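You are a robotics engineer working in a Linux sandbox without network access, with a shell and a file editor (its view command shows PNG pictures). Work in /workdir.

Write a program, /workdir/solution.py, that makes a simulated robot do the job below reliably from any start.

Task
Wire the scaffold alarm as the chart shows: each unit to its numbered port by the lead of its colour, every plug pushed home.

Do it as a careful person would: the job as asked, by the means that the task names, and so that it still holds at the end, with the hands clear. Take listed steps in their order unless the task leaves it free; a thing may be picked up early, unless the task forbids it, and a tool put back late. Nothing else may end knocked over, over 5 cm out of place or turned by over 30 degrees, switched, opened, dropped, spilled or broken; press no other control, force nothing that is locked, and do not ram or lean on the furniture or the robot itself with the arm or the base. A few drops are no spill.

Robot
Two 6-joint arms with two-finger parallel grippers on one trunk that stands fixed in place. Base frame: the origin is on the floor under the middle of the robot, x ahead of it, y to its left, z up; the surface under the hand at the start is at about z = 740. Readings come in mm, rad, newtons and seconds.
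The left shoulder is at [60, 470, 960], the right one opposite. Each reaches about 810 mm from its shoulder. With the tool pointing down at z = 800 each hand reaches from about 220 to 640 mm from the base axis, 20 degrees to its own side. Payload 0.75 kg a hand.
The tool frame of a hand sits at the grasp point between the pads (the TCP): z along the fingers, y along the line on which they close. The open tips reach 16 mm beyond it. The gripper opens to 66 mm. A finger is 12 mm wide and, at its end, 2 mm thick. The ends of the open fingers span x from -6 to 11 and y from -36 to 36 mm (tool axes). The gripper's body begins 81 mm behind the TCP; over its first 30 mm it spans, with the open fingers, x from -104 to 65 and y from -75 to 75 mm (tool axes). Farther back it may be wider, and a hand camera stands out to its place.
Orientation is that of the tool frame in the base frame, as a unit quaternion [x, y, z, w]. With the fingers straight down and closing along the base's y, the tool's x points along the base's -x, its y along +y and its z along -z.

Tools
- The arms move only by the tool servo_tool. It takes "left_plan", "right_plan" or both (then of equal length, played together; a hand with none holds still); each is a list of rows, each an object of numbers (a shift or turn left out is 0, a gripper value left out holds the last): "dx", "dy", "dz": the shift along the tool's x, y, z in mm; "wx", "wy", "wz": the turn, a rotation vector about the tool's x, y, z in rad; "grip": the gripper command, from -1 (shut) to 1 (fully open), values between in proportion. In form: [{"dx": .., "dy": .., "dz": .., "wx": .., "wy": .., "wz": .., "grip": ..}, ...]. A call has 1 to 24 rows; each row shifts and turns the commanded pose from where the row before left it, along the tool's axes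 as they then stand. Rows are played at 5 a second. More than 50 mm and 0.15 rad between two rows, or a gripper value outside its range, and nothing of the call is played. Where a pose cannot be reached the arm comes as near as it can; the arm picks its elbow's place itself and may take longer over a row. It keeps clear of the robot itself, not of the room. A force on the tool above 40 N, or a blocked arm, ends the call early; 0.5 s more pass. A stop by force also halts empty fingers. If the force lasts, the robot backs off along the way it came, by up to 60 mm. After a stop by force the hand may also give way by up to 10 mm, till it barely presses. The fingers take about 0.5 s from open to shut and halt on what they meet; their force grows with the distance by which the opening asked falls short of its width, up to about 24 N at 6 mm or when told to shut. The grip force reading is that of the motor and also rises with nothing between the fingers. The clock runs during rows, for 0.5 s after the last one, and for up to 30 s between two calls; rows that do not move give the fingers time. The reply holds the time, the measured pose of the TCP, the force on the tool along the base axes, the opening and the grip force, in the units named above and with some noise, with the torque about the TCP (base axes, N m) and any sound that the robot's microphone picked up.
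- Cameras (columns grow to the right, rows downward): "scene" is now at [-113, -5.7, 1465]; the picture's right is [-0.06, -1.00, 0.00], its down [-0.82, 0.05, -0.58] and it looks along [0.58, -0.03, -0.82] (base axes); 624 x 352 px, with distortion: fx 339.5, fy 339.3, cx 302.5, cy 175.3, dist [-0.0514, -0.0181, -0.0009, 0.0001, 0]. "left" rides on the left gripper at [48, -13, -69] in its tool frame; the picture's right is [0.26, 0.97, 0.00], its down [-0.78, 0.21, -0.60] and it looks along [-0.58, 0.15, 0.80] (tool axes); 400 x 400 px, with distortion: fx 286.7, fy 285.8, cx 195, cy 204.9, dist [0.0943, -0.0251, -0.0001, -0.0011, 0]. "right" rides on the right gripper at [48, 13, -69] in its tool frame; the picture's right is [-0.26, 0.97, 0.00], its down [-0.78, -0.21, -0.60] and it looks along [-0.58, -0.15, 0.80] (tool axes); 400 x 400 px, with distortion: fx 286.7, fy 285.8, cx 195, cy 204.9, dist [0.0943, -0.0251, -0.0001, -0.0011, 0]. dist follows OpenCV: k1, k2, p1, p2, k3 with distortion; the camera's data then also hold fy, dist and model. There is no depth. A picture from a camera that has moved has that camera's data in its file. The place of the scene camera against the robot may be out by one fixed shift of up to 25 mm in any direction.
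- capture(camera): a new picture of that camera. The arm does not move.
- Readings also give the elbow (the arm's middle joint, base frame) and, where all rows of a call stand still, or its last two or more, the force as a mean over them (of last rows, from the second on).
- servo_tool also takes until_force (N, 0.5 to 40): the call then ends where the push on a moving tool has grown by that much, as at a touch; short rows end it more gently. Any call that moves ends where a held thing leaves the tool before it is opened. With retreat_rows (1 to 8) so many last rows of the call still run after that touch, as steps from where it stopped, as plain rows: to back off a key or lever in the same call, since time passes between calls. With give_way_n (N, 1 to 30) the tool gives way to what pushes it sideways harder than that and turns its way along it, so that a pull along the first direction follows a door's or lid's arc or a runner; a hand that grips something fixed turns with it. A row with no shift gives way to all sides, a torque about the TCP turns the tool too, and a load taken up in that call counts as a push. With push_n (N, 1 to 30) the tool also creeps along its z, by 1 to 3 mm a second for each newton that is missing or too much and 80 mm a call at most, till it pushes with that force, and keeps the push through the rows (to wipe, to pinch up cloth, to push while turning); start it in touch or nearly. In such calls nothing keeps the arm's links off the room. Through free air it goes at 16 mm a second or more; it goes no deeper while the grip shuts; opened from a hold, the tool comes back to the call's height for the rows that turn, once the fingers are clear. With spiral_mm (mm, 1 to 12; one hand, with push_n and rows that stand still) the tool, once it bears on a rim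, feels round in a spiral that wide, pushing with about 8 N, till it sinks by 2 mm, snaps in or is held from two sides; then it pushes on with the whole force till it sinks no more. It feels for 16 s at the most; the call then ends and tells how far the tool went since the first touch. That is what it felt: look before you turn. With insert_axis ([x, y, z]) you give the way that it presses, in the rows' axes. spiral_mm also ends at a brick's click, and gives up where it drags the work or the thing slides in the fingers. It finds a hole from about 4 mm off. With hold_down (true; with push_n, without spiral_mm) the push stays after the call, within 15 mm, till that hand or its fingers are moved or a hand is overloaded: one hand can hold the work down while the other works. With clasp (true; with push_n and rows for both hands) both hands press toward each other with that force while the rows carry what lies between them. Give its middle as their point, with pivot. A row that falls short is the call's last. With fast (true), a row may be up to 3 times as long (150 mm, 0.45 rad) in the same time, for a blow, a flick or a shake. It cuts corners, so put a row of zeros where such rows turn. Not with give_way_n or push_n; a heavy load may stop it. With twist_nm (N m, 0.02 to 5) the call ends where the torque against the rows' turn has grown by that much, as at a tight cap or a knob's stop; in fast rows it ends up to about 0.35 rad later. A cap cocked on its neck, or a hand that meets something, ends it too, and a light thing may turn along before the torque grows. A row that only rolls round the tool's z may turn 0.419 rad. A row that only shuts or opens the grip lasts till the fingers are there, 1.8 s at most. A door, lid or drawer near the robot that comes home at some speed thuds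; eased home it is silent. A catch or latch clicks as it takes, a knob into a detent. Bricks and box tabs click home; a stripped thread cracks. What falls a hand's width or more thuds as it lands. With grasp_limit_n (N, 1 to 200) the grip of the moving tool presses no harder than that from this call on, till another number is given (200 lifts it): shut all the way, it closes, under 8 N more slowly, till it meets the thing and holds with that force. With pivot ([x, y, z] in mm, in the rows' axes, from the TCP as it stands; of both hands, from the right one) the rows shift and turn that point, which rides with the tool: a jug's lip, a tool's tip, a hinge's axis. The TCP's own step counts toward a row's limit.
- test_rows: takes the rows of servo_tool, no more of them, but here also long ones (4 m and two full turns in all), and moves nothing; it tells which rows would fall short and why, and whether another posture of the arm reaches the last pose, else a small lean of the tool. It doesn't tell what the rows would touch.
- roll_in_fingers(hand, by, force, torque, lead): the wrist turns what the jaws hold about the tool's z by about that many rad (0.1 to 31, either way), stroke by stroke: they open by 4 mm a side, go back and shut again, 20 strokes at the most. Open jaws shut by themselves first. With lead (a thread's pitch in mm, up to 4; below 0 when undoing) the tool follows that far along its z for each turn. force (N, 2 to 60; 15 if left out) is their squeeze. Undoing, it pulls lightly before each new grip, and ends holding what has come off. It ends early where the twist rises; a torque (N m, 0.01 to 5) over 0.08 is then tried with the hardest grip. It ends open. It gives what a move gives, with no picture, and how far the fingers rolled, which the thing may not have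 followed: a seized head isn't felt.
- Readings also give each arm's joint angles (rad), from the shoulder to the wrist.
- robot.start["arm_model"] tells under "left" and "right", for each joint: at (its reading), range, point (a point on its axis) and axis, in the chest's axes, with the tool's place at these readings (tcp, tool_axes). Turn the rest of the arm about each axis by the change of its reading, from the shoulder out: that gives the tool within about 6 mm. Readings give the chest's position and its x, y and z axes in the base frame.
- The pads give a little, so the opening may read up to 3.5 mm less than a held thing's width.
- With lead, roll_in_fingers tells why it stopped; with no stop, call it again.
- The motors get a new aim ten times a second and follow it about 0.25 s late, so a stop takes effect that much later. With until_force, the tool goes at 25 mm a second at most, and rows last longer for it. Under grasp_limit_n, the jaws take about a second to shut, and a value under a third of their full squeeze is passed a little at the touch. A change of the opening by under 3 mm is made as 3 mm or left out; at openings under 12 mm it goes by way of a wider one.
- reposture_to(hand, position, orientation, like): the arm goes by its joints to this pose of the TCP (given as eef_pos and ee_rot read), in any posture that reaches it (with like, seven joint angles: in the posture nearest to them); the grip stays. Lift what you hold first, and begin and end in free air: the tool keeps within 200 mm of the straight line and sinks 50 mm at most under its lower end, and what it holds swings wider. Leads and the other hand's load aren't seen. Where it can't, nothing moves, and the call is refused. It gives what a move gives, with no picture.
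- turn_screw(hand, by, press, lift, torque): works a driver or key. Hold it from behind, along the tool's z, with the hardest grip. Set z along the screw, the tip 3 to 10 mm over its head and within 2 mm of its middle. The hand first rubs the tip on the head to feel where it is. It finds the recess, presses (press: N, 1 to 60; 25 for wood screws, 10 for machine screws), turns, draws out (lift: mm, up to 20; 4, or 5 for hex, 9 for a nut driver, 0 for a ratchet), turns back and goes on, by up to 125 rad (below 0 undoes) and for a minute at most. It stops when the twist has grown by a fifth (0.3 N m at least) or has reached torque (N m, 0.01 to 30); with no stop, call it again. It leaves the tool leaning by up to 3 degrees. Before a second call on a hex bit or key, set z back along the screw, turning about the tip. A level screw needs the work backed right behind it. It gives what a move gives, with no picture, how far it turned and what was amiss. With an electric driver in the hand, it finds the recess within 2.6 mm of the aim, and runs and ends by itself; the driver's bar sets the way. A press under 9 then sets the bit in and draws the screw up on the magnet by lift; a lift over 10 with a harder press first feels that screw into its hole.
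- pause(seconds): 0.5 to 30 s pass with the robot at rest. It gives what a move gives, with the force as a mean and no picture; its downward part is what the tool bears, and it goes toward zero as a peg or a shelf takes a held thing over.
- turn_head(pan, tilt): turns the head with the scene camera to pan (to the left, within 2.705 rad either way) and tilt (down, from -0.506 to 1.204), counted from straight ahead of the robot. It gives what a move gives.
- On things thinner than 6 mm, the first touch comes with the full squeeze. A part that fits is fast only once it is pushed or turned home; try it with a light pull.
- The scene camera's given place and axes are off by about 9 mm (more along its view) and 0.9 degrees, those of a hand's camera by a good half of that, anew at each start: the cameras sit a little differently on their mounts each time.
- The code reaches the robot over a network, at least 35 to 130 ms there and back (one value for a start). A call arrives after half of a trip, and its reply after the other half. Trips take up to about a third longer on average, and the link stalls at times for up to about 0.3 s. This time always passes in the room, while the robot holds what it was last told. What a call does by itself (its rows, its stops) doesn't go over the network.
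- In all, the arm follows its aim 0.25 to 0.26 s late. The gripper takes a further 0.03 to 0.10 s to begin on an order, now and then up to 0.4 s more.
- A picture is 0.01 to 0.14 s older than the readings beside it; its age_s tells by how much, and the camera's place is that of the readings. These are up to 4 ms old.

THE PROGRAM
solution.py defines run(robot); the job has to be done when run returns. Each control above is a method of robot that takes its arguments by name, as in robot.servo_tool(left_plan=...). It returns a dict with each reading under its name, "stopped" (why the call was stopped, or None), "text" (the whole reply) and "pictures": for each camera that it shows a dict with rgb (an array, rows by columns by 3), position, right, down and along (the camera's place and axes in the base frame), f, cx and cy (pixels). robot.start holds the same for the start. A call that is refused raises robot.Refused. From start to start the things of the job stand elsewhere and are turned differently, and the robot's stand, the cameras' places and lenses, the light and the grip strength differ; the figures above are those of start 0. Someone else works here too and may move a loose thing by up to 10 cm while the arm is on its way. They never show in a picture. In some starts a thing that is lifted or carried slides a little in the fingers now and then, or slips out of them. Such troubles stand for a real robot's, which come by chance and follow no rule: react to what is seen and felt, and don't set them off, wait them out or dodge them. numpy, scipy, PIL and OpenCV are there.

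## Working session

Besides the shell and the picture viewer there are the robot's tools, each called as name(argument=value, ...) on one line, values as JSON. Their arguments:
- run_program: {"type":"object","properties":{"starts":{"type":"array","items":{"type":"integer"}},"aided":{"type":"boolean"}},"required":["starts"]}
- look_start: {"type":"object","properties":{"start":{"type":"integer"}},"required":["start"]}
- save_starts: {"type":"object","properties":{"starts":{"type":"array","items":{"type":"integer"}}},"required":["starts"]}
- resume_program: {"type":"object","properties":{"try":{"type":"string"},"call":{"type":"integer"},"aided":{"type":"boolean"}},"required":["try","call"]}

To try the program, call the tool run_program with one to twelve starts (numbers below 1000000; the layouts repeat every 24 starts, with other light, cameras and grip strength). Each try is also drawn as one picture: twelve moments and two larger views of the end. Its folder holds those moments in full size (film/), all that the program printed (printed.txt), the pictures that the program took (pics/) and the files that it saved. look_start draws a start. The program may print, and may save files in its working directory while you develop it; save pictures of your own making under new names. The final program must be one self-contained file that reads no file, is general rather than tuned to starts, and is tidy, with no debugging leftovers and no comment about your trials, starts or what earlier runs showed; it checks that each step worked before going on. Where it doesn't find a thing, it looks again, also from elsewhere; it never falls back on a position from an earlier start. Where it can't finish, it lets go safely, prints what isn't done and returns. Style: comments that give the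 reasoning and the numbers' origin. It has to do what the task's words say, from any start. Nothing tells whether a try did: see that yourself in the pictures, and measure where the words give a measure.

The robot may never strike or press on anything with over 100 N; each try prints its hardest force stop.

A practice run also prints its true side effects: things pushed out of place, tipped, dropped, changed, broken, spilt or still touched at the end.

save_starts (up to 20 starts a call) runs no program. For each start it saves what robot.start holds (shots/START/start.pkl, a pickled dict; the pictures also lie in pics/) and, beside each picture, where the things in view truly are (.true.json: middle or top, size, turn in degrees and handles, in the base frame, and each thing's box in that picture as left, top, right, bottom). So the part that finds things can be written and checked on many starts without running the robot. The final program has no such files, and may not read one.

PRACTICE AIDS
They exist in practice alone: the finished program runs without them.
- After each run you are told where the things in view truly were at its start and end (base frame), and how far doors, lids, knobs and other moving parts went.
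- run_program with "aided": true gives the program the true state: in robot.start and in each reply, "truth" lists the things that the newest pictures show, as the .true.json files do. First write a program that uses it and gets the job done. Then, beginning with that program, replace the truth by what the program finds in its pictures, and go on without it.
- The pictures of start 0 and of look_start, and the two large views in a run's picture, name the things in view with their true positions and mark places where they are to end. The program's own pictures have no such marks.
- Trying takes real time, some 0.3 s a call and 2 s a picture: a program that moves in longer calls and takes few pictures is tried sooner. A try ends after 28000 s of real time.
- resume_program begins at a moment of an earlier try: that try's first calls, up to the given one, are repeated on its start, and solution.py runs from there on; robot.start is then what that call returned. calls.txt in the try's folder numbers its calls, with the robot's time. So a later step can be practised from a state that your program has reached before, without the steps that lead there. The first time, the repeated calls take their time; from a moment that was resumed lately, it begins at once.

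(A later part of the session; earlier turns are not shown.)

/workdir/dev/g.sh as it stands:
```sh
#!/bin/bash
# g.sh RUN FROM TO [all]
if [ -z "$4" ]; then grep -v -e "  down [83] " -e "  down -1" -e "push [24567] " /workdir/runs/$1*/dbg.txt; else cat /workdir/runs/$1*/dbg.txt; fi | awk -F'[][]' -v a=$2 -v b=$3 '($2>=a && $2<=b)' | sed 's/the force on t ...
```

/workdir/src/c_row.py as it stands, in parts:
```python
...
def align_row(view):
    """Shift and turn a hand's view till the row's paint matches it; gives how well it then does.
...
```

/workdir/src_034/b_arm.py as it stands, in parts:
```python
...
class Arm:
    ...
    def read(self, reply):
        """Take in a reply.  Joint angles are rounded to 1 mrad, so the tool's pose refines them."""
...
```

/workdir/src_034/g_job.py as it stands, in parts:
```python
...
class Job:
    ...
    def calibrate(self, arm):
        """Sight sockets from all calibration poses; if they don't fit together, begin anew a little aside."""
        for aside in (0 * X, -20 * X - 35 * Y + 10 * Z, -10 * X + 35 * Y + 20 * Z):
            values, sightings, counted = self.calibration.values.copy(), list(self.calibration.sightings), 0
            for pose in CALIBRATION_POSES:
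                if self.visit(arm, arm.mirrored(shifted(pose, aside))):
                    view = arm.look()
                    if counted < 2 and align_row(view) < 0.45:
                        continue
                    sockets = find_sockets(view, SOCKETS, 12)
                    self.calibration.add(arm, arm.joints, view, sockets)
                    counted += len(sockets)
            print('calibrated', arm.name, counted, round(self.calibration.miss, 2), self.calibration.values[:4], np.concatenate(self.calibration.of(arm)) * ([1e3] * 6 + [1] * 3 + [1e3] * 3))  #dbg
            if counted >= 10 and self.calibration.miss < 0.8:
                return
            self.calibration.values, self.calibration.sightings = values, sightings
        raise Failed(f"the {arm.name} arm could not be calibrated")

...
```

```bash
cd /workdir && python - <<'E'
import re
p='src/g_job.py';s=open(p).read()
s=s.replace("""                    if counted < 2 and align_row(view) < 0.45:
                        continue
""","""                    # Until the first three pictures have settled the errors, the sockets may be predicted
                    # so far off that a label's letters pass for them; the units' outlines can't.
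                    if counted < 7 and align_row(view) < 0.45:
                        continue
""")
s=s.replace("""            if counted >= 10 and self.calibration.miss < 0.8:
""","""            # All poses together show some 20 sockets, each good to half a pixel.
            if counted >= 14 and self.calibration.miss < 2.0:
""")
open(p,'w').write(s)
E
sed -n '/def calibrate/,/could not be calibrated/p' src/g_job.py; cat src/d_plugs.py
```

```text
    def calibrate(self, arm):
        """Sight sockets from all calibration poses; if they don't fit together, begin anew a little aside."""
        for aside in (0 * X, -20 * X - 35 * Y + 10 * Z, -10 * X + 35 * Y + 20 * Z):
            values, sightings, counted = self.calibration.values.copy(), list(self.calibration.sightings), 0
            for pose in CALIBRATION_POSES:
                if self.visit(arm, arm.mirrored(shifted(pose, aside))):
                    view = arm.look()
                    # Until the first three pictures have settled the errors, the sockets may be predicted
                    # so far off that a label's letters pass for them; the units' outlines can't.
                    if counted < 7 and align_row(view) < 0.45:
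                        continue
                    sockets = find_sockets(view, SOCKETS, 12)
                    self.calibration.add(arm, arm.joints, view, sockets)
                    counted += len(sockets)
            print('calibrated', arm.name, counted, round(self.calibration.miss, 2), self.calibration.values[:4], np.concatenate(self.calibration.of(arm)) * ([1e3] * 6 + [1] * 3 + [1e3] * 3))  #dbg
            # All poses together show some 20 sockets, each good to half a pixel.
            if counted >= 14 and self.calibration.miss < 2.0:
                return
            self.calibration.values, self.calibration.sightings = values, sightings
        raise Failed(f"the {arm.name} arm could not be calibrated")


# ---------------------------------------------------------------------------------------------
# Plugs in the hand cameras' pictures

# Hue, its tolerance (degrees) and saturation of the coloured plastics, with the table taken as grey.
HUES = {"red": (1, 11, 1.0), "orange": (21, 11, 0.95), "yellow": (50, 16, 0.85),
        "green": (136, 32, 0.55), "blue": (221, 24, 0.75), "purple": (274, 24, 0.45)}

# The body's twelve edges: the axis each runs along, and the signs of the two faces that meet in it.
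EDGE_SIGNS = np.array([np.roll([0, a, b], k) for k in range(3) for a in (-1, 1) for b in (-1, 1)], float)
EDGE_WAYS = 1 - np.abs(EDGE_SIGNS)
EDGE_ROUNDING = 1.5
BOOT_PROBES, PIN_PROBES = np.linspace(-21.5, -15, 4), np.linspace(15, 20, 3)
# A plug in clear view scores 0.75 or more, one under a cord or in shade 0.5 or more; a bend of cord
# can reach 0.6.
CLEAR_LIKENESS, FAINT_LIKENESS = 0.62, 0.48
# Plugs that are home show level to 0.5 mm.  One on a pinched cord stands 2 mm proud, and one that
# hasn't snapped in 3 mm or more.
HOME_GAP, PROUD_GAP = 0.8, 1.6


def paint_maps(view):
    """For each lead's colour, how much each pixel looks like it, from 0 to 1."""
    pixels = view.pixels(grid(np.arange(-250, -10, 5), np.arange(-540, 541, 5), [0]))
    table = sample(view.rgb, pixels)[sample(view.clear, pixels) > 0.99]
    grey = np.median(table if len(table) > 30 else view.rgb[view.clear > 0.99], axis=0)
    red, green, blue = np.moveaxis(cv2.GaussianBlur(view.rgb, (0, 0), 0.6) / grey, -1, 0)
    a, b, light = red - (green + blue) / 2, (green - blue) * 0.866, (red + green + blue) / 3
    hue, saturation = np.arctan2(b, a), np.hypot(a, b) / (light + 0.1)
    maps = {name: np.minimum(saturation / full, 1) * np.exp(-(wrap(hue - np.radians(own)) / np.radians(width)) ** 4)
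            for name, (own, width, full) in HUES.items()}
    # White plastic is 1.0 to 1.6 times as bright as the table, black 0.15 to 0.45 times, and the
    # shade round any plug 0.55 to 0.8 times.
    maps["white"] = np.clip((light - 0.8) / 0.55, 0, 1) * np.clip(2 - saturation / 0.17, 0, 1)
    maps["black"] = np.clip((0.62 - np.maximum(np.maximum(red, green), blue)) / 0.26, 0, 1) * np.clip(2 - saturation / 0.3, 0, 1)
    maps["light"] = maps["white"] - maps["black"]
    return {name: np.float32(image) for name, image in maps.items()}


def other_paints(view, colour, among):
    """How surely each pixel shows one of these colours other than the given one.  Shade and glare
    look half black and half white, so those two have to be plainer than the hues."""
    surely = [4 * view.paint[other] - (1 if other in HUES else 2.6) for other in among if other != colour]
    return np.clip(np.max(surely, axis=0), 0, 1)


def unit(vectors):
    return vectors / (np.linalg.norm(vectors, axis=-1, keepdims=True) + 1e-9)


class Silhouettes:
    """How n plugs with these places and axes would show in a view.  Points are in a plug's axes."""

    def __init__(self, view, places, axes):
        self.view, self.places, self.axes = view, places, axes
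        self.eye = (view.place - places)[:, None] @ axes
        pixel = np.linalg.norm(self.eye, axis=-1).mean() / view.focal[0]
        # An outline is probed from both sides, near for sharpness and farther off for reach.
        self.offsets = np.array([-1, 1])[:, None] * max(0.4, 1.2 * pixel) * np.array([1, min(2.5, 1 + 1.25 / pixel)])

    def look(self, image, points):
        """The image's values at n sets of points, and how far each is in clear view."""
        points = np.broadcast_to(points, (len(self.places),) + points.shape[1:])
        placed = points.reshape(len(points), -1, 3) @ self.axes.transpose(0, 2, 1) + self.places[:, None]
        pixels = self.view.pixels(placed).reshape(points.shape[:-1] + (2,))
        return sample(image, pixels), sample(self.view.clear, pixels)

    def step(self, image, points, outward):
        """The image's value just inside the outline less that just outside, and how clear the view is."""
        values, seen = self.look(image, points[..., None, None, :] + outward[..., None, None, :] * self.offsets[..., None])
        return values[:, :, :, 0] - values[:, :, :, 1], seen.min(3)

    def body(self):
        """Five points on each edge of the body, their outward ways, and each edge's share of the outline."""
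        core = BODY_HALF - EDGE_ROUNDING
        middles = EDGE_SIGNS * core
        sight = unit(self.eye - middles)
        across = np.cross(EDGE_WAYS, sight)
        outward = unit(across) * np.sign((across * EDGE_SIGNS).sum(-1, keepdims=True))
        along = (EDGE_WAYS * core)[:, None] * np.linspace(-0.9, 0.9, 5)[:, None]
        # An edge is on the outline when just one of its faces is turned to the camera.
        shares = ((sight * EDGE_SIGNS > 0).sum(-1) == 1) * (EDGE_WAYS @ core) * np.linalg.norm(across, axis=-1)
        return (middles + outward * EDGE_ROUNDING)[:, :, None] + along, outward[:, :, None], shares

    def boot(self):
        """Points on both flanks of the boot, and their outward ways."""
        radii = np.interp(BOOT_PROBES, [BOOT_END, -BODY_HALF[0]], BOOT_RADII[::-1])
        outward = unit(np.cross(X, self.eye))[:, :, None] * np.array([-1, 1])[:, None, None]
        return np.outer(BOOT_PROBES, X) + outward * radii[:, None], outward

    def collar(self):
        """Points on the arc in which the boot meets the body, and their outward ways."""
        angles = np.arctan2(self.eye[..., 2], self.eye[..., 1])[..., None] + np.linspace(-1, 1, 5)
        outward = np.stack([0 * angles, np.cos(angles), np.sin(angles)], -1)
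        return outward * BOOT_RADII[0] - X * BODY_HALF[0], outward

    def crease(self):
        """Points on the rounded edge between the top and the rear face, and ways across it."""
        core = BODY_HALF - EDGE_ROUNDING
        middle = (core + 0.7 * EDGE_ROUNDING) * (Z - X)
        return (middle + np.outer(np.linspace(-0.8, 0.8, 5), core * Y))[None, None], 2 * unit(np.cross(Y, self.eye - middle))[:, :, None]

    def shown(self, along):
        """How far points on the axis are clear of the body, which hides its farther end."""
        slope = np.abs(self.eye[:, :, 1:]).max(-1) / np.maximum((along - self.eye[:, :, 0]) * np.sign(along), 1e-3)
        return np.clip((slope * (np.abs(along) - BODY_HALF[0]) - 4.5) / 2, 0.02, 1)


def plug_likeness(view, colour, places, axes, cover=None):
    """How well plugs of that colour at n places and axes explain the picture: about 1 at best.
    The colour should fill the body and end at its outline, and the boot should be dark."""
    plugs = Silhouettes(view, places, axes)

    def mean(paint, points, outward=None, weights=1.0):
        """Of a paint at points, or of its step there.  What is hidden counts as half right, be it
        by the fingers or by the other leads, which cover maps."""
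        spots = points[..., None, :]
        values, seen = plugs.look(view.paint[paint], spots) if outward is None else plugs.step(view.paint[paint], points, outward)
        if cover is not None:
            seen = seen * (1 - plugs.look(cover, spots)[0])
        weights = np.broadcast_to(weights, values.shape).reshape(len(places), -1)
        return ((values * seen + 0.35 * (1 - seen)).reshape(weights.shape) * weights).sum(1) / (weights.sum(1) + 1e-6)

    def brightness(along):
        values, seen = plugs.look(view.paint["light"], np.outer(along, X)[None])
        return (values * seen * plugs.shown(along)).sum(1) / (plugs.shown(along).sum(1) + 0.5)

    points, outward, shares = plugs.body()
    outline = mean(colour, points, outward, shares[..., None, None])
    filling = mean(colour, grid([-5, 0, 5, 9], [-3, 3], [-1, 4])[None])
    # The dark boot and the bright pin tell the ends apart.
    boot = mean("black", *plugs.boot(), plugs.shown(BOOT_PROBES)[:, None, :, None])
    ends = brightness(PIN_PROBES) - brightness(BOOT_PROBES)
    return 0.65 * outline + 0.15 * filling + 0.15 * boot + 0.12 * ends


class Plug:
    """A plug as last seen: the middle of its body, its axes (x towards the pin) and the likeness."""

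    def __init__(self, colour, place, axes, likeness=0.0):
        self.colour, self.place, self.axes, self.likeness = colour, place, axes, likeness
        self.yaw, self.pitch = np.arctan2(axes[1, 0], axes[0, 0]), np.arcsin(np.clip(axes[2, 0], -1, 1))
        # The body is square, so its roll repeats every quarter turn.
        self.roll = wrap(4 * np.arctan2(axes[2, 1], axes[2, 2])) / 4

    def corners(self):
        return self.place + corners([-BODY_HALF, BODY_HALF]) @ self.axes.T

    def pin(self):
        return self.place + PIN_TIP * self.axes[:, 0]

    def hangs(self):
        """Whether it has its pin in a socket."""
        return self.pin()[0] > -2 and abs(self.pin()[2] - SOCKET_Z) < 6

    def on(self, place, axes):
        """This plug, given in the axes of a tool that has this place and these axes."""
        return Plug(self.colour, place + axes @ self.place, axes @ self.axes, self.likeness)

    def pivoted(self, point, twist):
        """This plug after a turn about a point."""
        return self.on(point - turn(twist) @ point, turn(twist))

    def within(self, place, axes):
        """The reverse of on."""
        return self.on(-place @ axes, axes.T)


def overlap(plug, other):
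    """Whether two sightings are of one plug: its middle may be mistaken by a body's length."""
    return plug.colour == other.colour and np.linalg.norm(plug.place - other.place) < 2 * BODY_HALF[0] + 1


def lying(view, values):
    """Places and axes of plugs from x, y, yaw, pitch, roll and their clearance over the table.  A plug
    that doesn't lie flat is raised along the line of sight, so that it stays put in the picture."""
    axes = frame(values[:, 2]) @ Rotation.from_euler("YX", values[:, 3:5] * [-1, 1]).as_matrix()
    height = np.abs(axes[:, 2]) @ (BODY_HALF - EDGE_ROUNDING) + EDGE_ROUNDING + np.abs(values[:, 5])
    sight = np.column_stack([values[:, :2], np.full(len(values), BODY_HALF[2])]) - view.place
    return view.place + sight * ((height - view.place[2]) / sight[:, 2])[:, None], axes


def fit_lying(view, colour, spot):
    """The plug that best explains the picture near spot.  Most lie flat; cords under one lift or tip
    it, which is only believed where it fits clearly better, and up to 20 degrees: seen end on, a
    plug would pass for any small spot of its colour.  A black one gains 0.1 by taking in its shadow."""
    def score(values):
        pitch, roll, rise = np.abs(values[:, 3:]).T
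        doubt = (0.17 if colour == "black" else 0.12) * np.tanh(3.3 * pitch + 1.6 * roll + 0.1 * rise)
        doubt += 0.003 * rise + 2 * np.maximum(pitch - 0.35, 0)
        return plug_likeness(view, colour, *lying(view, values), cover) - doubt

    cover = other_paints(view, colour, HUES)
    spot = view.place + (spot - view.place) * (BODY_HALF[2] - view.place[2]) / (spot[2] - view.place[2])
    near = np.arange(-6, 7, 4)
    tries = grid(spot[0] + near, spot[1] + near, np.arange(0, 6.28, 0.35), [0], [0], [0])
    values = score(tries)
    if values.max() < 0.25:
        return None
    # The body looks the same from both ends, so both ways round are tried.
    other_way = np.cos(tries[:, 2] - tries[values.argmax(), 2]) < 0
    fits = [climb(score, tries[start], [2.5, 2.5, 0.15, 0.05, 0.1, 0.5], 6, 120) for start in (values.argmax(), (values * other_way).argmax())]
    if 0.35 < max(fit[1] for fit in fits) < 0.75:
        fits += [climb(score, start + [0, 0, 0, 0, 0, 5], [2.5, 2.5, 0.2, 0.25, 0.4, 7], 10, 200) for start, _ in fits]
    places, axes = lying(view, max(fits, key=lambda fit: fit[1])[0][None])
    return Plug(colour, places[0], axes[0], plug_likeness(view, colour, places, axes, cover)[0])


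def sight_range(view):
    """How far off plugs are told well: seen from 33 degrees above, and 9 pixels wide."""
    return min(1.85 * view.place[2], 410.0)


def on_table(places):
    """Whether a plug can lie there: neither beyond the table's edges nor in or behind the row."""
    x, aside = places[..., 0], np.abs(places[..., 1])
    return (x > TABLE_EDGE + 2) & (aside < TABLE_HALF - 15) & (x < np.where(aside > BOARD_HALF, 30, -9))


def find_lying(view, colour, least=FAINT_LIKENESS):
    """What may be plugs of that colour that lie on the table within sight."""
    pitch, farthest = 1.5, sight_range(view)
    xs, ys = np.arange(TABLE_EDGE - 40, 60, pitch), view.place[1] + np.arange(-0.85 * farthest, 0.85 * farthest, pitch)
    points = grid(xs, ys, [7]).reshape(len(xs), -1, 3)
    pixels = view.pixels(points)
    flat = sample(view.paint[colour], pixels)

    def opened(width):
        return cv2.morphologyEx(flat, cv2.MORPH_OPEN, cv2.getStructuringElement(cv2.MORPH_ELLIPSE, (int(width / pitch) | 1,) * 2))

    # What is wider than a cord and narrower than two bodies, and lies on the table.
    blobs = cv2.GaussianBlur((opened(8) - opened(30)) * sample(view.clear, pixels), (0, 0), 4 / pitch)
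    blobs[(np.linalg.norm(points - view.place, axis=-1) > farthest) | ~on_table(points)] = 0
    found = []
    for _ in range(5):
        peak = np.unravel_index(blobs.argmax(), blobs.shape)
        if blobs[peak] < 0.25:
            break
        plug = fit_lying(view, colour, points[peak])
        blobs[np.linalg.norm(points - points[peak], axis=-1) < 14] = 0
        if plug and plug.likeness > least and on_table(plug.place):
            found.append(plug)
    return [plug for plug in found if not any(other.likeness > plug.likeness and overlap(plug, other) for other in found)]


def find_cord(view, colour):
    """Pieces of a lead's cord on the table, 12 mm apart, that have room for a finger on each side.  They
    are given as plugs: lines of its colour, 24 mm long, with nothing from 6 to 12 mm beside them."""
    xs, ys = np.arange(TABLE_EDGE - 10, -8, 1.5), view.place[1] + np.arange(-330, 330, 1.5)
    points = grid(xs, ys, [2]).reshape(len(xs), -1, 3)
    pixels = view.pixels(points)
    # The table's brighter patches are up to 0.6 white.
    paint = np.clip((view.paint[colour] - 0.6) / 0.12, 0, 1) if colour == "white" else view.paint[colour]
    own = sample(paint * view.clear, pixels) * (np.linalg.norm(points - view.place, axis=-1) < sight_range(view))
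    taken = np.maximum(own, 1 - sample((1 - other_paints(view, colour, CHART)) * view.clear, pixels))
    yaws, ridges = np.arange(0, np.pi, np.pi / 12), []
    for yaw in yaws:
        along, across, _ = np.abs(grid(*[np.arange(-15, 16, 1.5)] * 2, [0]) @ frame(yaw)).T.reshape(3, 21, 21)
        line, flanks = (along < 12) & (across < 1.5), (along < 8) & (np.abs(across - 9) < 3)
        ridges.append(cv2.filter2D(own, -1, line / line.sum()) - 2 * cv2.filter2D(taken, -1, flanks / flanks.sum()))
    best, pieces = np.max(ridges, axis=0), []
    while best.max() > 0.45:
        i, j = np.unravel_index(best.argmax(), best.shape)
        pieces.append(Plug(colour, points[i, j], frame(yaws[np.argmax([ridge[i, j] for ridge in ridges])]), best[i, j]))
        best[np.linalg.norm(points - points[i, j], axis=-1) < 12] = 0
    return pieces


def clutter(view, plug):
    """A map of the other leads round a plug, blurred by what a fingertip is placed to.  The plug's own
    boot and pin are black and white, too."""
    plain = view.without([plug.place + corners([(BOOT_END - 2, -6, -6), (PIN_TIP + 2, 6, 6)]) @ plug.axes.T])
    others = np.maximum(other_paints(view, plug.colour, HUES), other_paints(view, plug.colour, CHART) * plain.clear)
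    return cv2.GaussianBlur(others, (0, 0), 1.3 * view.focal[0] / np.linalg.norm(plug.place - view.place))


def fit_held(view, plug, trust):
    """Where a plug between the fingers is, given a guess that is trusted more (1) or less.  In the
    fingers' shade colours mislead, so any sharp change along its edges counts; black and white
    plugs give half the contrast of the others."""
    contrast = 0.65 if plug.colour in HUES else 0.3
    image = np.log(cv2.GaussianBlur(view.rgb, (0, 0), 0.7) + 25)
    image = 2 * image - 1.2 * image.mean(2, keepdims=True)
    # The top of a black one mirrors the row's face with half its brightness at the most.
    light = view.rgb.max(2)
    glare = np.float32(np.clip(light / np.percentile(light, 90) / 0.2 - 2.5, 0, 1) * (plug.colour == "black"))
    # How far a guess is usually out, along the plug's own axes and in pitch; a slip adds much more.
    doubt = np.array([2.5, 1.0, 1.2, 0.07])

    def placed(values):
        return plug.place + values[:, :3] @ plug.axes.T, plug.axes @ frame(0.0, values[:, 3])

    def likeness(values):
        plugs = Silhouettes(view, *placed(values))

        def edges(points, outward):
            return np.tanh(np.linalg.norm(plugs.step(image, points, outward)[0].mean(2), axis=-1) / contrast) @ [0.65, 0.35]

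        points, outward, shares = plugs.body()
        shares = np.minimum(shares, 5.0)
        body = (edges(points, outward) * shares).sum(1) / shares.sum(1)
        inner = 0.12 * edges(*plugs.boot()).mean(1) + 0.17 * edges(*plugs.collar())[:, 0] + 0.18 * edges(*plugs.crease())[:, 0]
        return 0.53 * body + inner - 0.4 * plugs.look(glare, grid([-9, -2, 5, 10], [-3, 3], [BODY_HALF[2]])[None])[0].mean(1)

    def score(values):
        return likeness(values) - 0.05 * trust * np.log1p(((values / doubt) ** 2).sum(1))

    slips = grid(np.arange(-10.5, 11, 1.5), [-1, 0, 1], np.arange(-7, 7.5, 1.0), np.arange(-0.42, 0.8, 0.07))
    starts = slips[np.argsort(-np.concatenate([score(part) for part in np.array_split(slips, 8)]))[:2]]
    best, _ = max((climb(score, start, 0.5 * doubt, 6, 200) for start in (np.zeros(4), *starts)), key=lambda fit: fit[1])
    places, axes = placed(best[None])
    return Plug(plug.colour, places[0], axes[0], likeness(best[None])[0])


def seated_box(socket):
    return [SOCKETS[socket] + [BOOT_END - BODY_HALF[0], -7.5, -7.5], SOCKETS[socket] + [0, 7.5, 7.5]]


def see_socket(view, socket):
    """The plug of the right colour that best explains the picture at a socket, home or part way
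    out; None if the picture doesn't show that place well."""
    if view.shows(corners(seated_box(socket))) < 0.7 or np.linalg.norm(view.place - SOCKETS[socket]) > 350:
        return None
    colour = next(colour for colour, sockets in CHART.items() if socket in sockets)

    def placed(values):
        # The farther out it hangs, the more it can sway and droop about the socket's mouth.
        sway = values[:, 4:] * np.clip(-values[:, :1] / 6 - 0.4, 0, 1)
        axes = frame(sway[:, 0], sway[:, 1]) @ frame(0.0, 0.0, values[:, 3])
        return SOCKETS[socket] + values[:, :3] * [0, 1, 1] + axes[:, :, 0] * (values[:, :1] - BODY_HALF[0]), axes

    def score(values):
        return plug_likeness(view, colour, *placed(values)) - values ** 2 @ [0, 0.01, 0.01, 0, 0.3, 0.3] - 0.003 * np.abs(values[:, 0])

    rolls = np.arange(-0.75, 0.8, 0.15)
    tries = np.vstack([grid(np.arange(-8, 2, 1.0), [-1, 0, 1], [0], rolls, [0], [0]), grid([-8, -6], [0], [0], rolls, [-0.25, 0, 0.25], [0, 0.25])])
    places, axes = placed(climb(score, tries[score(tries).argmax()], [1, 0.7, 0.7, 0.12, 0.1, 0.1], 6, 150)[0][None])
    return Plug(colour, places[0], axes[0], plug_likeness(view, colour, places, axes)[0])


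def face_gap(plug):
    """The lamp's bright yellow bleeds into its black plug, which therefore seems 0.8 mm farther out."""
    return -plug.place[0] - BODY_HALF[0] - 0.8 * (abs(plug.place[1] - UNIT_Y["LAMP"]) < UNIT_HALF)


def socket_gaps(view, sockets):
    """For those of the sockets that show, the plug in each and its gap at the face.  A view is out by
    up to 1.5 mm as a whole, so a gap is counted from the level of the other plugs in it."""
    plugs = {socket: plug for socket in sockets if (plug := see_socket(view, socket))}
    sights = {}
    for socket, plug in plugs.items():
        level = [face_gap(other) for other in plugs.values() if other is not plug and other.likeness > CLEAR_LIKENESS]
        sights[socket] = plug, face_gap(plug) - np.median(level + [0.0] * (len(level) < 2))
    return sights
```

```bash
cd /workdir && cat src/a_head.py | sed -n 1,110p; cat dev/t72.py dev/t71.py
```

```text
"""Wire the scaffold alarm: each unit to its numbered port by the lead of its colour.

The head camera finds the row of units.  Each arm then calibrates its joint readings and its
camera on the row's sockets, and the hand cameras map the loose plugs.  Plug by plug, a hand
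takes the body between its fingertips, measures how it sits there, leads the pin into the socket
and pushes it home along its axis.  At the end all sixteen sockets are looked at once more.

Lengths are in mm and angles in rad.  Unless said otherwise, places are in the site frame: its
origin is on the table under the middle of the hub's face, x points into that face, y to the left
and z up.
"""
from collections import Counter, namedtuple
from copy import copy
from itertools import product

import cv2
import numpy as np
from scipy.spatial.transform import Rotation

# ---------------------------------------------------------------------------------------------
# The equipment.  Its dimensions were measured by triangulation in hand-camera pictures.

SOCKET_Z = 36.0
UNIT_Y = {"BATTERY": 385.0, "SIREN": 320.0, "BEACON": 255.0, "KEYPAD": 190.0,
          "MOTION": -190.0, "CAMERA": -255.0, "GATE": -320.0, "LAMP": -385.0}
PORT_Y = {f"port {n}": 162.0 - 36.0 * n for n in range(1, 9)}
SOCKETS = {name: np.array([0.0, y, SOCKET_Z]) for name, y in {**UNIT_Y, **PORT_Y}.items()}
UNIT_PAINT = {"BATTERY": (45, 42, 45), "SIREN": (180, 30, 30), "BEACON": (50, 48, 52),
              "KEYPAD": (90, 90, 100), "MOTION": (205, 200, 195), "CAMERA": (205, 200, 195),
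              "GATE": (25, 115, 55), "LAMP": (210, 170, 20)}
# What stands on each unit's box: the x of its front, its half width and the z of its top.
UNIT_TOP = {"BATTERY": (8, 27, 80), "SIREN": (-2, 25, 118), "BEACON": (6, 22, 114), "KEYPAD": (0, 27, 73),
            "MOTION": (4, 22, 108), "CAMERA": (-5, 16, 112), "GATE": (8, 27, 86), "LAMP": (8, 27, 114)}
BOARD_TOP, UNIT_BOX_TOP, HUB_TOP = 14.0, 68.0, 80.0
UNIT_HALF, HUB_HALF, BOARD_HALF = 27.0, 150.0, 432.0
TABLE_EDGE, TABLE_HALF = -260.0, 650.0

# A plug, along its own x from the middle of its square body.
BODY_HALF = np.array([13.0, 6.2, 6.2])
PIN_TIP = 22.0
BOOT_END, BOOT_RADII = -23.0, (3.9, 2.9)
PIN_LENGTH = PIN_TIP - BODY_HALF[0]
# From plug to plug of a lead laid out, and how far apart its cord lets them be without pulling.
LEAD_LENGTH, TETHER = 360.0, 300.0
CORD_LENGTH = LEAD_LENGTH + 2 * BOOT_END

CHART = {"red": ("BATTERY", "port 1"), "orange": ("BEACON", "port 2"), "white": ("SIREN", "port 3"),
         "green": ("MOTION", "port 4"), "blue": ("KEYPAD", "port 5"), "yellow": ("GATE", "port 6"),
         "purple": ("CAMERA", "port 7"), "black": ("LAMP", "port 8")}

X, Y, Z = np.eye(3)
RNG = np.random.default_rng(0)


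class Failed(Exception):
    """A step did not work; the message says which."""


class Hindered(Failed):
    """Something held a hand back."""


class OutOfReach(Failed):
    """A plug lies where it can't be seen or taken."""


# ---------------------------------------------------------------------------------------------
# Geometry

def turn(vector):
    return cv2.Rodrigues(np.asarray(vector, float))[0]


def turn_of(matrix):
    return Rotation.from_matrix(matrix).as_rotvec()


def wrap(angle):
    return (angle + np.pi) % (2 * np.pi) - np.pi


def frame(yaw, tilt=0.0, roll=0.0):
    """Axes with x heading along yaw, rolled about that heading and then raised by tilt."""
    return Rotation.from_euler("ZXY", np.stack(np.broadcast_arrays(yaw, roll, -tilt), -1)).as_matrix()


FINGERS_DOWN = np.diag([-1.0, 1.0, -1.0])


def hand_axes(yaw, tilt, roll=0.0):
    """Tool axes with the camera looking along yaw and the fingers pointing down and, by tilt, ahead."""
    return frame(yaw, tilt, roll) @ FINGERS_DOWN


def hand_angles(axes):
    yaw, roll, pitch = Rotation.from_matrix(axes @ FINGERS_DOWN).as_euler("ZXY")
    return np.array([yaw, -pitch, roll])


def grid(*ranges):
    return np.stack(np.meshgrid(*ranges, indexing="ij"), -1).reshape(-1, len(ranges)).astype(float)


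def corners(box):
    """The corners of a box that is given by its lowest and its highest one."""
    return np.where(grid([0, 1], [0, 1], [0, 1]) > 0, box[1], box[0])


def climb(score, start, spread, rounds=6, count=300):
    """Maximise score by the cross-entropy method: sample, keep the best tenth, narrow down."""
# cord pieces overlay: t72.py run:colour:call ...
exec(open('dev/lib.py').read())
ims=[];lab=[];C={}
for a in sys.argv[1:]:
    r,col,c=a.split(':');c=int(c)
    if r not in C: C[r]=views(load(r))
    v=[v for v in C[r] if v.meta['call']>=c][0];v.paint=paint_maps(v)
    t=time.time();P=find_cord(v.without(corners(seated_box(s)) for s in SOCKETS),col)
    im=(255*(np.clip(v.rgb,0,255)/255.)**0.8).astype(np.uint8)
    for p in P:
        q=v.pixels(p.place+np.outer([-4,4],p.axes[:,1]));cv2.line(im,tuple(q[0].astype(int).tolist()),tuple(q[1].astype(int).tolist()),(0,255,255),1)
    ims.append(im);lab.append(f"{r[-3:]} {v.meta['call']} {col} {len(P)}");print(lab[-1],round(time.time()-t,2),'min x',min([p.place[0] for p in P],default=0))
mont(ims,4,labels=lab)
# raw views run:call ...
exec(open('dev/lib.py').read())
ims=[];lab=[];C={}
for a in sys.argv[1:]:
    r,c,*e=a.split(':');c=int(c);e=int(e[0]) if e else c
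    if r not in C: C[r]=load(r)
    L=C[r]
    for m in L['views']:
        if c<=m['call']<=e: ims.append(255*(L['calls'][m['call']-1][2]['pictures'][m['arm']]['rgb']/255.)**0.75);lab.append(f"{r[-3:]} {m['call']}")
mont(ims[:12],4,labels=lab,scale=0.95)
```

```bash
cd /workdir && python dev/t72.py 034_start1208:purple:126 034_start1208:purple:131 034_start1208:purple:135 034_start1208:purple:138 034_start1208:purple:142 034_start1208:purple:152 034_start1208:purple:157 034_start1208:purple:170; dev/g.sh 034_start1208 180 480 | grep -v -e "work " -e "above " -e "down " -e "near " -e "width" -e landing -e "held " | cut -c1-140
```

```text
208 126 purple 0 0.07 min x 0
208 132 purple 5 0.07 min x -99.0
208 135 purple 3 0.07 min x -94.5
208 138 purple 17 0.09 min x -102.0
208 142 purple 6 0.07 min x -123.0
208 152 purple 0 0.06 min x 0
208 157 purple 5 0.07 min x -88.5
208 170 purple 7 0.07 min x -111.0
[180] PLUG black LAMP [ -65. -408.    6.] -70 0.74 right cost 0.63 ytr [-70.  24.   8.]
[183]    seen [ -63.3 -412.     6.8] -69 0.78 [ 0.   -0.09  1.  ]
[206]    home [ 24. -24.]
[208] PLUG green port 4 [-142. -123.    7.] 93 0.78 right cost 1.04 ytr [93. 28.  0.]
[211]    seen [-142.3 -124.2    6.6] 92 0.85 [-0.02  0.01  1.  ]
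[228]    missed [28. 24.]
[242]    home [29. 24.]
[246]    search purple [ -71.8 -140.     0. ] 0.62 [([-10.0, -60.0], 55, 0.69)]
[246] Trying again: the purple plug can't be taken where it lies
[257] DRAG purple [-10. -60.   6.] 58 [ -93. -125.    2.] 0 right 3.43 [0. 0. 0.] to [-150. -245.] 61
[266]    cord 0.0
[269] DRAG purple [-10. -60.   6.] 58 [-114. -131.    2.] 30 right 3.95 [30.  0.  0.] to [-150. -281.] 101
[278]    cord 2.2
[281]    dragged 1.9 [1. 1. 4.]
[286]    search purple [ -82.4 -174.4    1.6] 0.62 [([-65.0, -187.0], 24, 0.75)]
[286] PLUG purple port 7 [ -65. -187.    6.] 24 0.75 right cost 0.99 ytr [24. 20. -8.]
[288]    seen [ -65.2 -189.6    8.7] 35 0.84 [-0.23  0.01  0.97]
[298]    slid in [-3.9  2.   1.8] [-10.  -5.   3.]
[307] Trying again: stopped in row 5 (right hand): 40N
[313]    search purple [ -64.8 -124.4    0. ] 0.62 [([-51.0, -126.0], 50, 0.64)]
[313] PLUG purple port 7 [ -51. -126.    6.] 50 0.64 right cost 2.37 ytr [23. 20. -8.]
[315]    seen [ -51.7 -126.2    6.2] 41 0.48 [-0. -0.  1.]
[326]    slid in [-1.8 -2.2  3.9] [-11. -10.   2.]
[331] Trying again: stopped in row 7 (right hand): 40N
[337] Another view is needed: the right hand did not get where it was sent
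[342]    search purple [ -70.8 -131.7    0. ] 0.62 [([-51.0, -112.0], 47, 0.82)]
[342] PLUG purple port 7 [ -51. -112.    6.] 47 0.82 right cost 2.65 ytr [ 47.  24. -24.]
[345]    seen [ -55.8 -112.8   12. ] 35 0.85 [-0.34 -0.03  0.94]
[345] PLUG purple port 7 [ -56. -113.   12.] 35 0.85 right cost 1.3 ytr [21. 22. -8.]
[347]    seen [ -56.  -111.8   10.7] 35 0.87 [-0.31 -0.03  0.95]
[354] PLUG green MOTION [-145. -267.    6.] -89 0.95 right cost 0.17 ytr [-89.  24.   0.]
[357]    seen [-144.4 -265.6    6.2] -88 0.69 [-0.  0.  1.]
[367]    slid in [-1.4  2.1  7.1] [-5. -4.  2.]
[388]    home [24. -6.]
[390] PLUG purple port 7 [ -56. -112.   11.] 35 0.87 right cost 1.24 ytr [21. 23.  0.]
[392]    seen [ -45.6 -114.3    9.6] 30 0.81 [-0.3   0.    0.95]
[392] Trying again: the purple plug can't be taken where it lies
[404] DRAG purple [ -56. -112.   11.] 51 [ -63. -130.    2.] 30 right 2.29 [30. 12.  0.] to [-115. -250.] 104
[413]    cord 11.8
[415] The purple plug stays where it is: stopped in row 19 (right hand): 40N
[416] Another view is needed: stopped in row 3 (right hand): 40N
[420]    search purple [-106.6 -230.4    0. ] 0.62 [([-120.0, -166.0], 43, 0.86)]
[420] PLUG purple port 7 [-120. -166.    6.] 43 0.86 right cost 1.6 ytr [57. 20.  8.]
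[423]    seen [-122.2 -165.7    9.1] 42 0.79 [-0.14 -0.34  0.93]
[423] PLUG purple port 7 [-122. -166.    9.] 42 0.79 right cost 1.13 ytr [28. 14.  0.]
[425]    seen [-120.6 -164.5    6.7] 43 0.75 [-0.02 -0.05  1.  ]
[425] PLUG purple port 7 [-121. -164.    7.] 43 0.75 right cost 1.45 ytr [57. 20.  8.]
[427]    seen [-122.7 -166.     9.7] 42 0.8 [-0.18 -0.38  0.91]
[427] PLUG purple port 7 [-123. -166.   10.] 42 0.8 right cost 1.07 ytr [28. 13.  0.]
[429]    seen [-120.4 -164.6    6.3] 43 0.74 [-0.01 -0.01  1.  ]
[429] Trying again: the purple plug doesn't show clearly
[429] PLUG orange port 2 [-54. 108.   6.] -92 0.84 left cost 0.6 ytr [-92.  24.   8.]
[433]    seen [-54.  111.1   6.5] -94 0.87 [-0.02  0.01  1.  ]
[454]    home [ 18. -12.]
[459]    search orange [-26.9 389.9   1.6] 0.62 [([-58.0, 361.0], 65, 0.93)]
[459] PLUG orange BEACON [-58. 361.   6.] 65 0.93 left cost 0.77 ytr [65. 36. -8.]
[461]    seen [-58.4 361.4   6.5] 62 0.85 [-0.02 -0.01  1.  ]
```

View /workdir/m1.png

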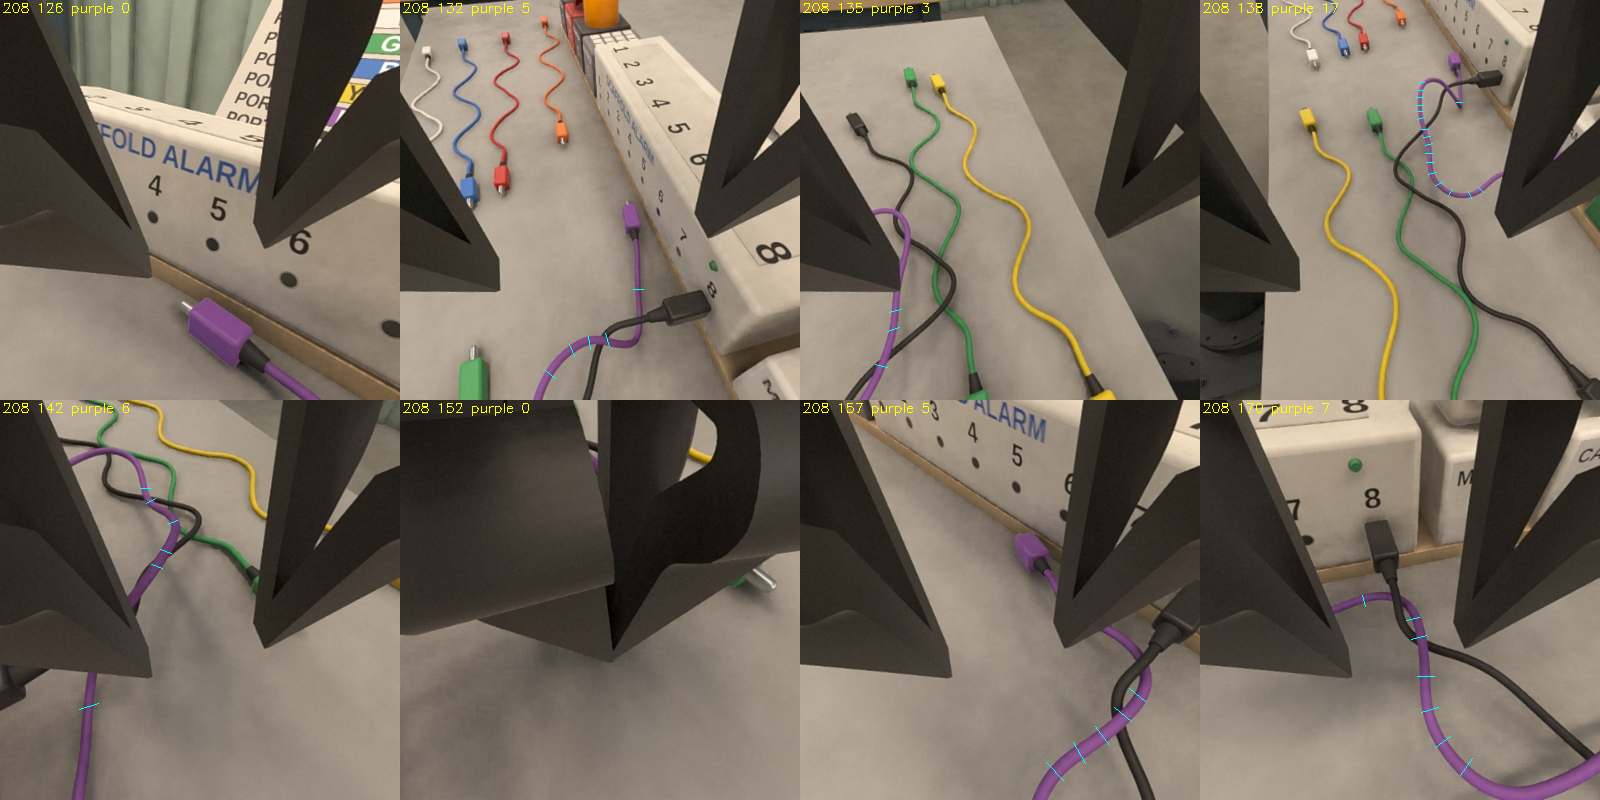

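```bash
cd /workdir && sed -n 75,304p src/b_arm.py
```

```text
        joints[:, 5] = wrap(joints[:, 5] + shared) - shared
        return joints


class Arm:
    """Moves one hand in the site frame, allowing for the calibration and for the joints' play."""

    # Of each joint, in N m per rad, from the give of the arm under a push.
    STIFFNESS = np.array([140.0, 200.0, 300.0, 110.0, 190.0, 60.0])

    def __init__(self, robot, index, calibration):
        self.robot, self.index, self.calibration = robot, index, calibration
        self.name, self.side = (("left", 1), ("right", -1))[index]
        self.chain = Chain(robot.start["arm_model"][self.name], np.array(robot.start["chest position"]))
        self.sounds, self.astray = "", False
        self.read(robot.start)
        self.aim = self.joints.copy()
        place, axes = self.read_tool()
        view = View(robot.start["pictures"][self.name])
        self.mount = (view.place - place) @ axes, Rotation.from_matrix(axes.T @ view.axes).as_matrix()
        # Friction leaves a joint short of its aim: by the first row when it rose, by the second
        # when it fell.  These are first guesses; every free move updates them.
        self.lags = np.array([[-3, -12, -6, 0, -6, -6], [2, 24, 9, 7, 2, 1]]) / 1000

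    def read_tool(self):
        return np.array(self.reply[self.name + "_eef_pos"]), Rotation.from_quat(self.reply[self.name + "_ee_rot"]).as_matrix()

    def read(self, reply):
        """Take in a reply.  Joint angles are rounded to 1 mrad, so the tool's pose refines them."""
        self.reply = reply
        self.sounds += str(reply.get("heard") or "")
        self.opening = reply[self.name + "_gripper_width"]
        joints = np.array(reply[self.name + "_joint angles"])[Chain.USED]
        place, axes, jacobian = self.chain.forward(joints)
        read_place, read_axes = self.read_tool()
        rates = np.vstack([np.eye(6) / 0.0006, jacobian[:3] / 0.15, jacobian[3:] / 0.001])
        misses = np.r_[np.zeros(6), (read_place - place) / 0.15, turn_of(read_axes @ axes.T) / 0.001]
        self.joints = joints + np.linalg.lstsq(rates, misses, rcond=None)[0]

    def heard(self, sound):
        """Whether that sound came since the last asking."""
        came, self.sounds = sound in self.sounds, self.sounds.replace(sound, "")
        return came

    def force(self):
        return np.array(self.reply[self.name + "_contact_force"]) @ self.calibration.site()[1]

    def tool(self, joints=None):
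        """Where the TCP and the tool axes truly are, in the site frame."""
        origin, site = self.calibration.site()
        place, axes, _ = self.chain.forward((self.joints if joints is None else joints) + self.calibration.of(self)[0])
        return (place - origin) @ site, site.T @ axes

    def pose(self):
        place, axes = self.tool()
        return self.unwound(np.r_[place + axes @ GRIP_POINT, hand_angles(axes)])

    def from_shoulder(self, poses):
        origin, site = self.calibration.site()
        return poses[..., :2] - ((self.chain.points[1] - origin) @ site)[:2]

    def mirrored(self, pose):
        """This hand's counterpart of a pose that is given for the left one."""
        return np.multiply(pose, [1, self.side] * 3)

    def unwound(self, poses):
        """Poses with their yaw within half a turn of the arm's own heading, as the wrist needs it."""
        way = self.from_shoulder(poses)
        heading = np.arctan2(way[..., 1], way[..., 0])
        poses = np.array(poses, float)
        poses[..., 3] = heading + wrap(poses[..., 3] - heading)
        return poses

    def joints_for(self, poses):
        """What the joints have to read at each of n poses."""
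        origin, site = self.calibration.site()
        places, axes = tool_of(poses)
        return self.chain.inverse(places @ site.T + origin, site @ axes) - self.calibration.of(self)[0]

    def strain(self, poses):
        """For each of n poses: 0 where the arm is at ease and 1 at the edge of what it does well: a
        joint near its stop, the elbow nearly straight (at 0.2 rad) or the wrist (at 0)."""
        joints = self.joints_for(poses)
        to_stop = np.minimum(joints - self.chain.range[:, 0], self.chain.range[:, 1] - joints).min(1)
        return np.max([(0.35 - to_stop) / 0.25, (1.0 - joints[:, 2]) / 0.42, (0.7 - joints[:, 4]) / 0.42, 0 * to_stop], axis=0)

    def effort(self, poses):
        strain = self.strain(poses)
        return np.where(strain > 1, np.inf, strain ** 2)

    def easiest(self, pose, shifts, tilts, rolls):
        """The least strained of the poses that lie by one of these shifts to the arm's own side, tilts
        and rolls from the given one; small changes are preferred.  None if all are out of reach."""
        changes = grid([0], shifts, [0], [0], tilts, rolls) * [1, self.side, 1, 1, 1, -self.side]
        poses = pose + changes
        costs = self.effort(poses) + ((changes / [1, 150, 1, 1, 0.7, 0.9]) ** 2).sum(1)
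        return poses[costs.argmin()] if np.isfinite(costs.min()) else None

    def camera_on(self, place, axes):
        """The camera's place and axes on a tool that has these."""
        _, shift, twist = self.calibration.of(self)
        return place + axes @ (self.mount[0] + shift), axes @ turn(twist) @ self.mount[1]

    def look(self, margin=1.5):
        view = View(self.robot.capture(camera=self.name)["pictures"][self.name])
        self.place_view(view)
        view.mask_fingers(*self.tool(), self.opening, margin)
        return view

    def place_view(self, view):
        view.place, view.axes = self.camera_on(*self.tool())

    def rows_to(self, aims, longest=48.0, widest=0.145):
        """Rows that lead the commanded pose through these joint aims, one each if the limits allow."""
        rows = []
        place, axes, _ = self.chain.forward(self.aim)
        for aim in aims:
            next_place, next_axes, _ = self.chain.forward(aim)
            shift, twist = next_place - place, turn_of(axes.T @ next_axes)
            parts = int(max(np.linalg.norm(shift) / longest, np.linalg.norm(twist) / widest)) + 1
            for part in range(parts):
                step = np.r_[shift @ axes @ turn(twist * part / parts), twist] / parts
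                rows.append(dict(zip(("dx", "dy", "dz", "wx", "wy", "wz"), step.tolist())))
            place, axes = next_place, next_axes
        return rows

    def may_go(self, pose):
        """Whether the robot, which keeps clear of its own body, would let the hand go to a pose nearby."""
        rows = self.rows_to(self.joints_for(pose[None]), 1000.0, 1.0)
        return "fall short" not in self.robot.test_rows(**{self.name + "_plan": rows})["text"]

    def play(self, aims, opening=None):
        rows = self.rows_to(aims)
        if opening is not None:
            rows[0]["grip"] = opening / 33.0 - 1
        self.aim = np.array(aims[-1])
        for first in range(0, len(rows), 24):
            self.read(self.robot.servo_tool(**{self.name + "_plan": rows[first:first + 24]}))
            if self.reply["stopped"]:
                # After a stop the robot aims so that the hand stays where it is, without pressing.
                self.aim = self.slack_aim()
                raise Hindered(self.reply["stopped"])

    def route(self, poses, step):
        """Poses, at most step mm and 0.12 rad apart, that ease from each given one to the next."""
        start, parts = self.pose(), []
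        for goal in self.unwound(np.array(poses)):
            change = goal - start
            count = int(1.57 * max(np.linalg.norm(change[:3]) / step, np.linalg.norm(change[3:]) / 0.12)) + 2
            parts.append(start + np.outer(1 - np.cos(np.pi * np.arange(1, count + 1) / count), change) / 2)
            start = goal
        return np.vstack(parts)

    def lags_at(self, pose):
        """The shoulder's friction grows with its load: by 6.5 mrad for each 100 mm of reach."""
        lags = self.lags.copy()
        lags[1, 1] += 6.5e-5 * (np.linalg.norm(self.from_shoulder(pose)) - 440)
        return lags

    def slack_aim(self):
        """The aim that puts each joint in the middle of its play."""
        return self.joints - self.lags_at(self.pose()).mean(0)

    def move(self, *poses, step=36.0, opening=None, free=True):
        """Go through poses, aiming each joint past its goal by its lag.  Not free: it may touch."""
        before = last = self.joints
        lag, way, aims = self.joints - self.aim, np.zeros(6), []
        route = self.route(poses, step)
        goals = self.joints_for(route)
        if np.abs(np.diff(np.vstack([before, goals]), axis=0)).max() > 1.2:
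            self.astray = True
            raise Failed(f"the {self.name} wrist would have to flip over")
        for pose, joints in zip(route, goals):
            moving = np.abs(joints - last) > 0.001
            way, last = np.where(moving, np.sign(joints - last), way), np.where(moving, joints, last)
            rising, falling = self.lags_at(pose)
            aims.append(joints - np.where(way > 0, rising, np.where(way < 0, falling, lag)))
        self.play(aims, opening)
        if free:
            # Allowing for the play leaves 2 to 6 mm; much more means that the arm was held back.
            miss = np.linalg.norm(self.pose()[:3] - poses[-1][:3])
            if miss > 30:
                self.astray = True
                self.reset_aim()
                raise Hindered(f"the {self.name} hand did not get where it was sent")
            way = way * (np.abs(self.joints - before) > 0.0015) * (miss < 20)
            # One reading is noisy, and mostly it is the middle of the play that drifts, not its width.
            surprise = (self.joints - self.aim - np.where(way > 0, rising, falling)) * np.abs(way)
            self.lags += 0.4 * surprise * np.where([way > 0, way < 0], 1.0, 0.9)

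    def press(self, pose, lag, point, forces):
        """Go to pose and push at a point of the tool with these forces in turn.  Each joint is aimed
        past its place by what a force bends it, for a soft arm merely sent ahead would push aslant."""
        joints = self.joints_for(pose[None])[0]
        _, axes, jacobian = self.chain.forward(joints + self.calibration.of(self)[0])
        forces = forces @ self.calibration.site()[1].T
        torques = np.hstack([forces, np.cross(axes @ point, forces)]) @ jacobian / 1000
        self.play(joints - lag + torques / self.STIFFNESS)

    def reset_aim(self):
        """Command the pose that the hand has, whatever was commanded before."""
        readings = {key: self.reply[f"{self.name}_{name}"]
                    for key, name in (("position", "eef_pos"), ("orientation", "ee_rot"), ("like", "joint angles"))}
        try:
            self.read(self.robot.reposture_to(hand=self.name, **readings))
            self.aim = self.joints.copy()
        except self.robot.Refused:
            self.relax()

    def start_over(self, pose):
        """Lift the hand by 100 mm and go to pose by the joints, from whatever posture the arm has."""
        self.reset_aim()
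        up = dict(zip(("dx", "dy", "dz"), (25 * self.read_tool()[1][2]).tolist()))
        self.read(self.robot.servo_tool(**{self.name + "_plan": [up] * 4}))
        joints = self.joints_for(pose[None])[0]
        place, axes, _ = self.chain.forward(joints)
        try:
            self.read(self.robot.reposture_to(hand=self.name, position=place.tolist(), like=np.insert(joints, 2, 0).tolist(),
                                              orientation=Rotation.from_matrix(axes).as_quat().tolist()))
        except self.robot.Refused as refusal:
            self.reset_aim()
            raise Failed(f"the {self.name} arm can't get back into its posture: {refusal}")
        self.aim, self.astray = joints, False

    def relax(self):
        """Stop pressing."""
        self.play([self.slack_aim()] * 2)

    def grip(self, opening):
        self.play([self.aim] * 3, opening)
```

```bash
cd /workdir && for d in runs/02[1468]_* runs/034_*; do n=$(grep -c "can't be taken where" $d/dbg.txt 2>/dev/null); if [ "${n:-0}" -gt 0 ]; then echo "$d $n $(tail -1 $d/dbg.txt | cut -c1-60)"; grep -B1 "can't be taken where" $d/dbg.txt | grep -v -e "can't be taken" -e "^--" | cut -c1-130 | head -3; fi; done
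```

```text
runs/024_start488 5 [646] cpu 131 pics 90
[447]    home [ 37. -18.]
[625]    search purple [-19.9   8.8   1.6] 0.62 [([-20.0, 8.0], 52, 0.76)]
[627]    search purple [-19.8   8.    1.6] 0.62 [([-20.0, 8.0], 52, 0.75)]
runs/026_start736 12 [799] cpu 179 pics 125
[713]    search purple [ -13.3 -255.4    0. ] 0.62 [([-13.0, -254.0], 0, 0.94)]
[715]    search purple [ -13.1 -254.4    0. ] 0.62 [([-14.0, -255.0], 0, 0.93)]
[717]    search purple [ -13.6 -254.8    0. ] 0.62 [([-13.0, -254.0], 0, 0.94)]
runs/026_start742 1 [1124] cpu 141 pics 91
[702]    may not [ 0. 28. 12.]
runs/028_start976 1 [608] cpu 147 pics 103
[258]    search purple [-60.    0.   -1.6] 0.55 [([-18.0, 100.0], 96, 0.61)]
runs/028_start982 4 [857] cpu 324 pics 191
[299]    search black [ -60.  -360.     1.6] 0.62 [([-12.0, -257.0], -86, 0.72)]
[757]    search black [-142.8 -156.4    0. ] 0.48 [([-9.0, -273.0], -99, 0.74)]
[777]    search black [-133.4 -185.3    0. ] 0.62 [([-10.0, -274.0], -89, 0.75)]
runs/034_start1208 3 [942] cpu 229 pics 161
[126]    seen [-12.8 -35.1   6.2] 83 0.96 [-0.  0.  1.]
[246]    search purple [ -71.8 -140.     0. ] 0.62 [([-10.0, -60.0], 55, 0.69)]
[392]    seen [ -45.6 -114.3    9.6] 30 0.81 [-0.3   0.    0.95]
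```

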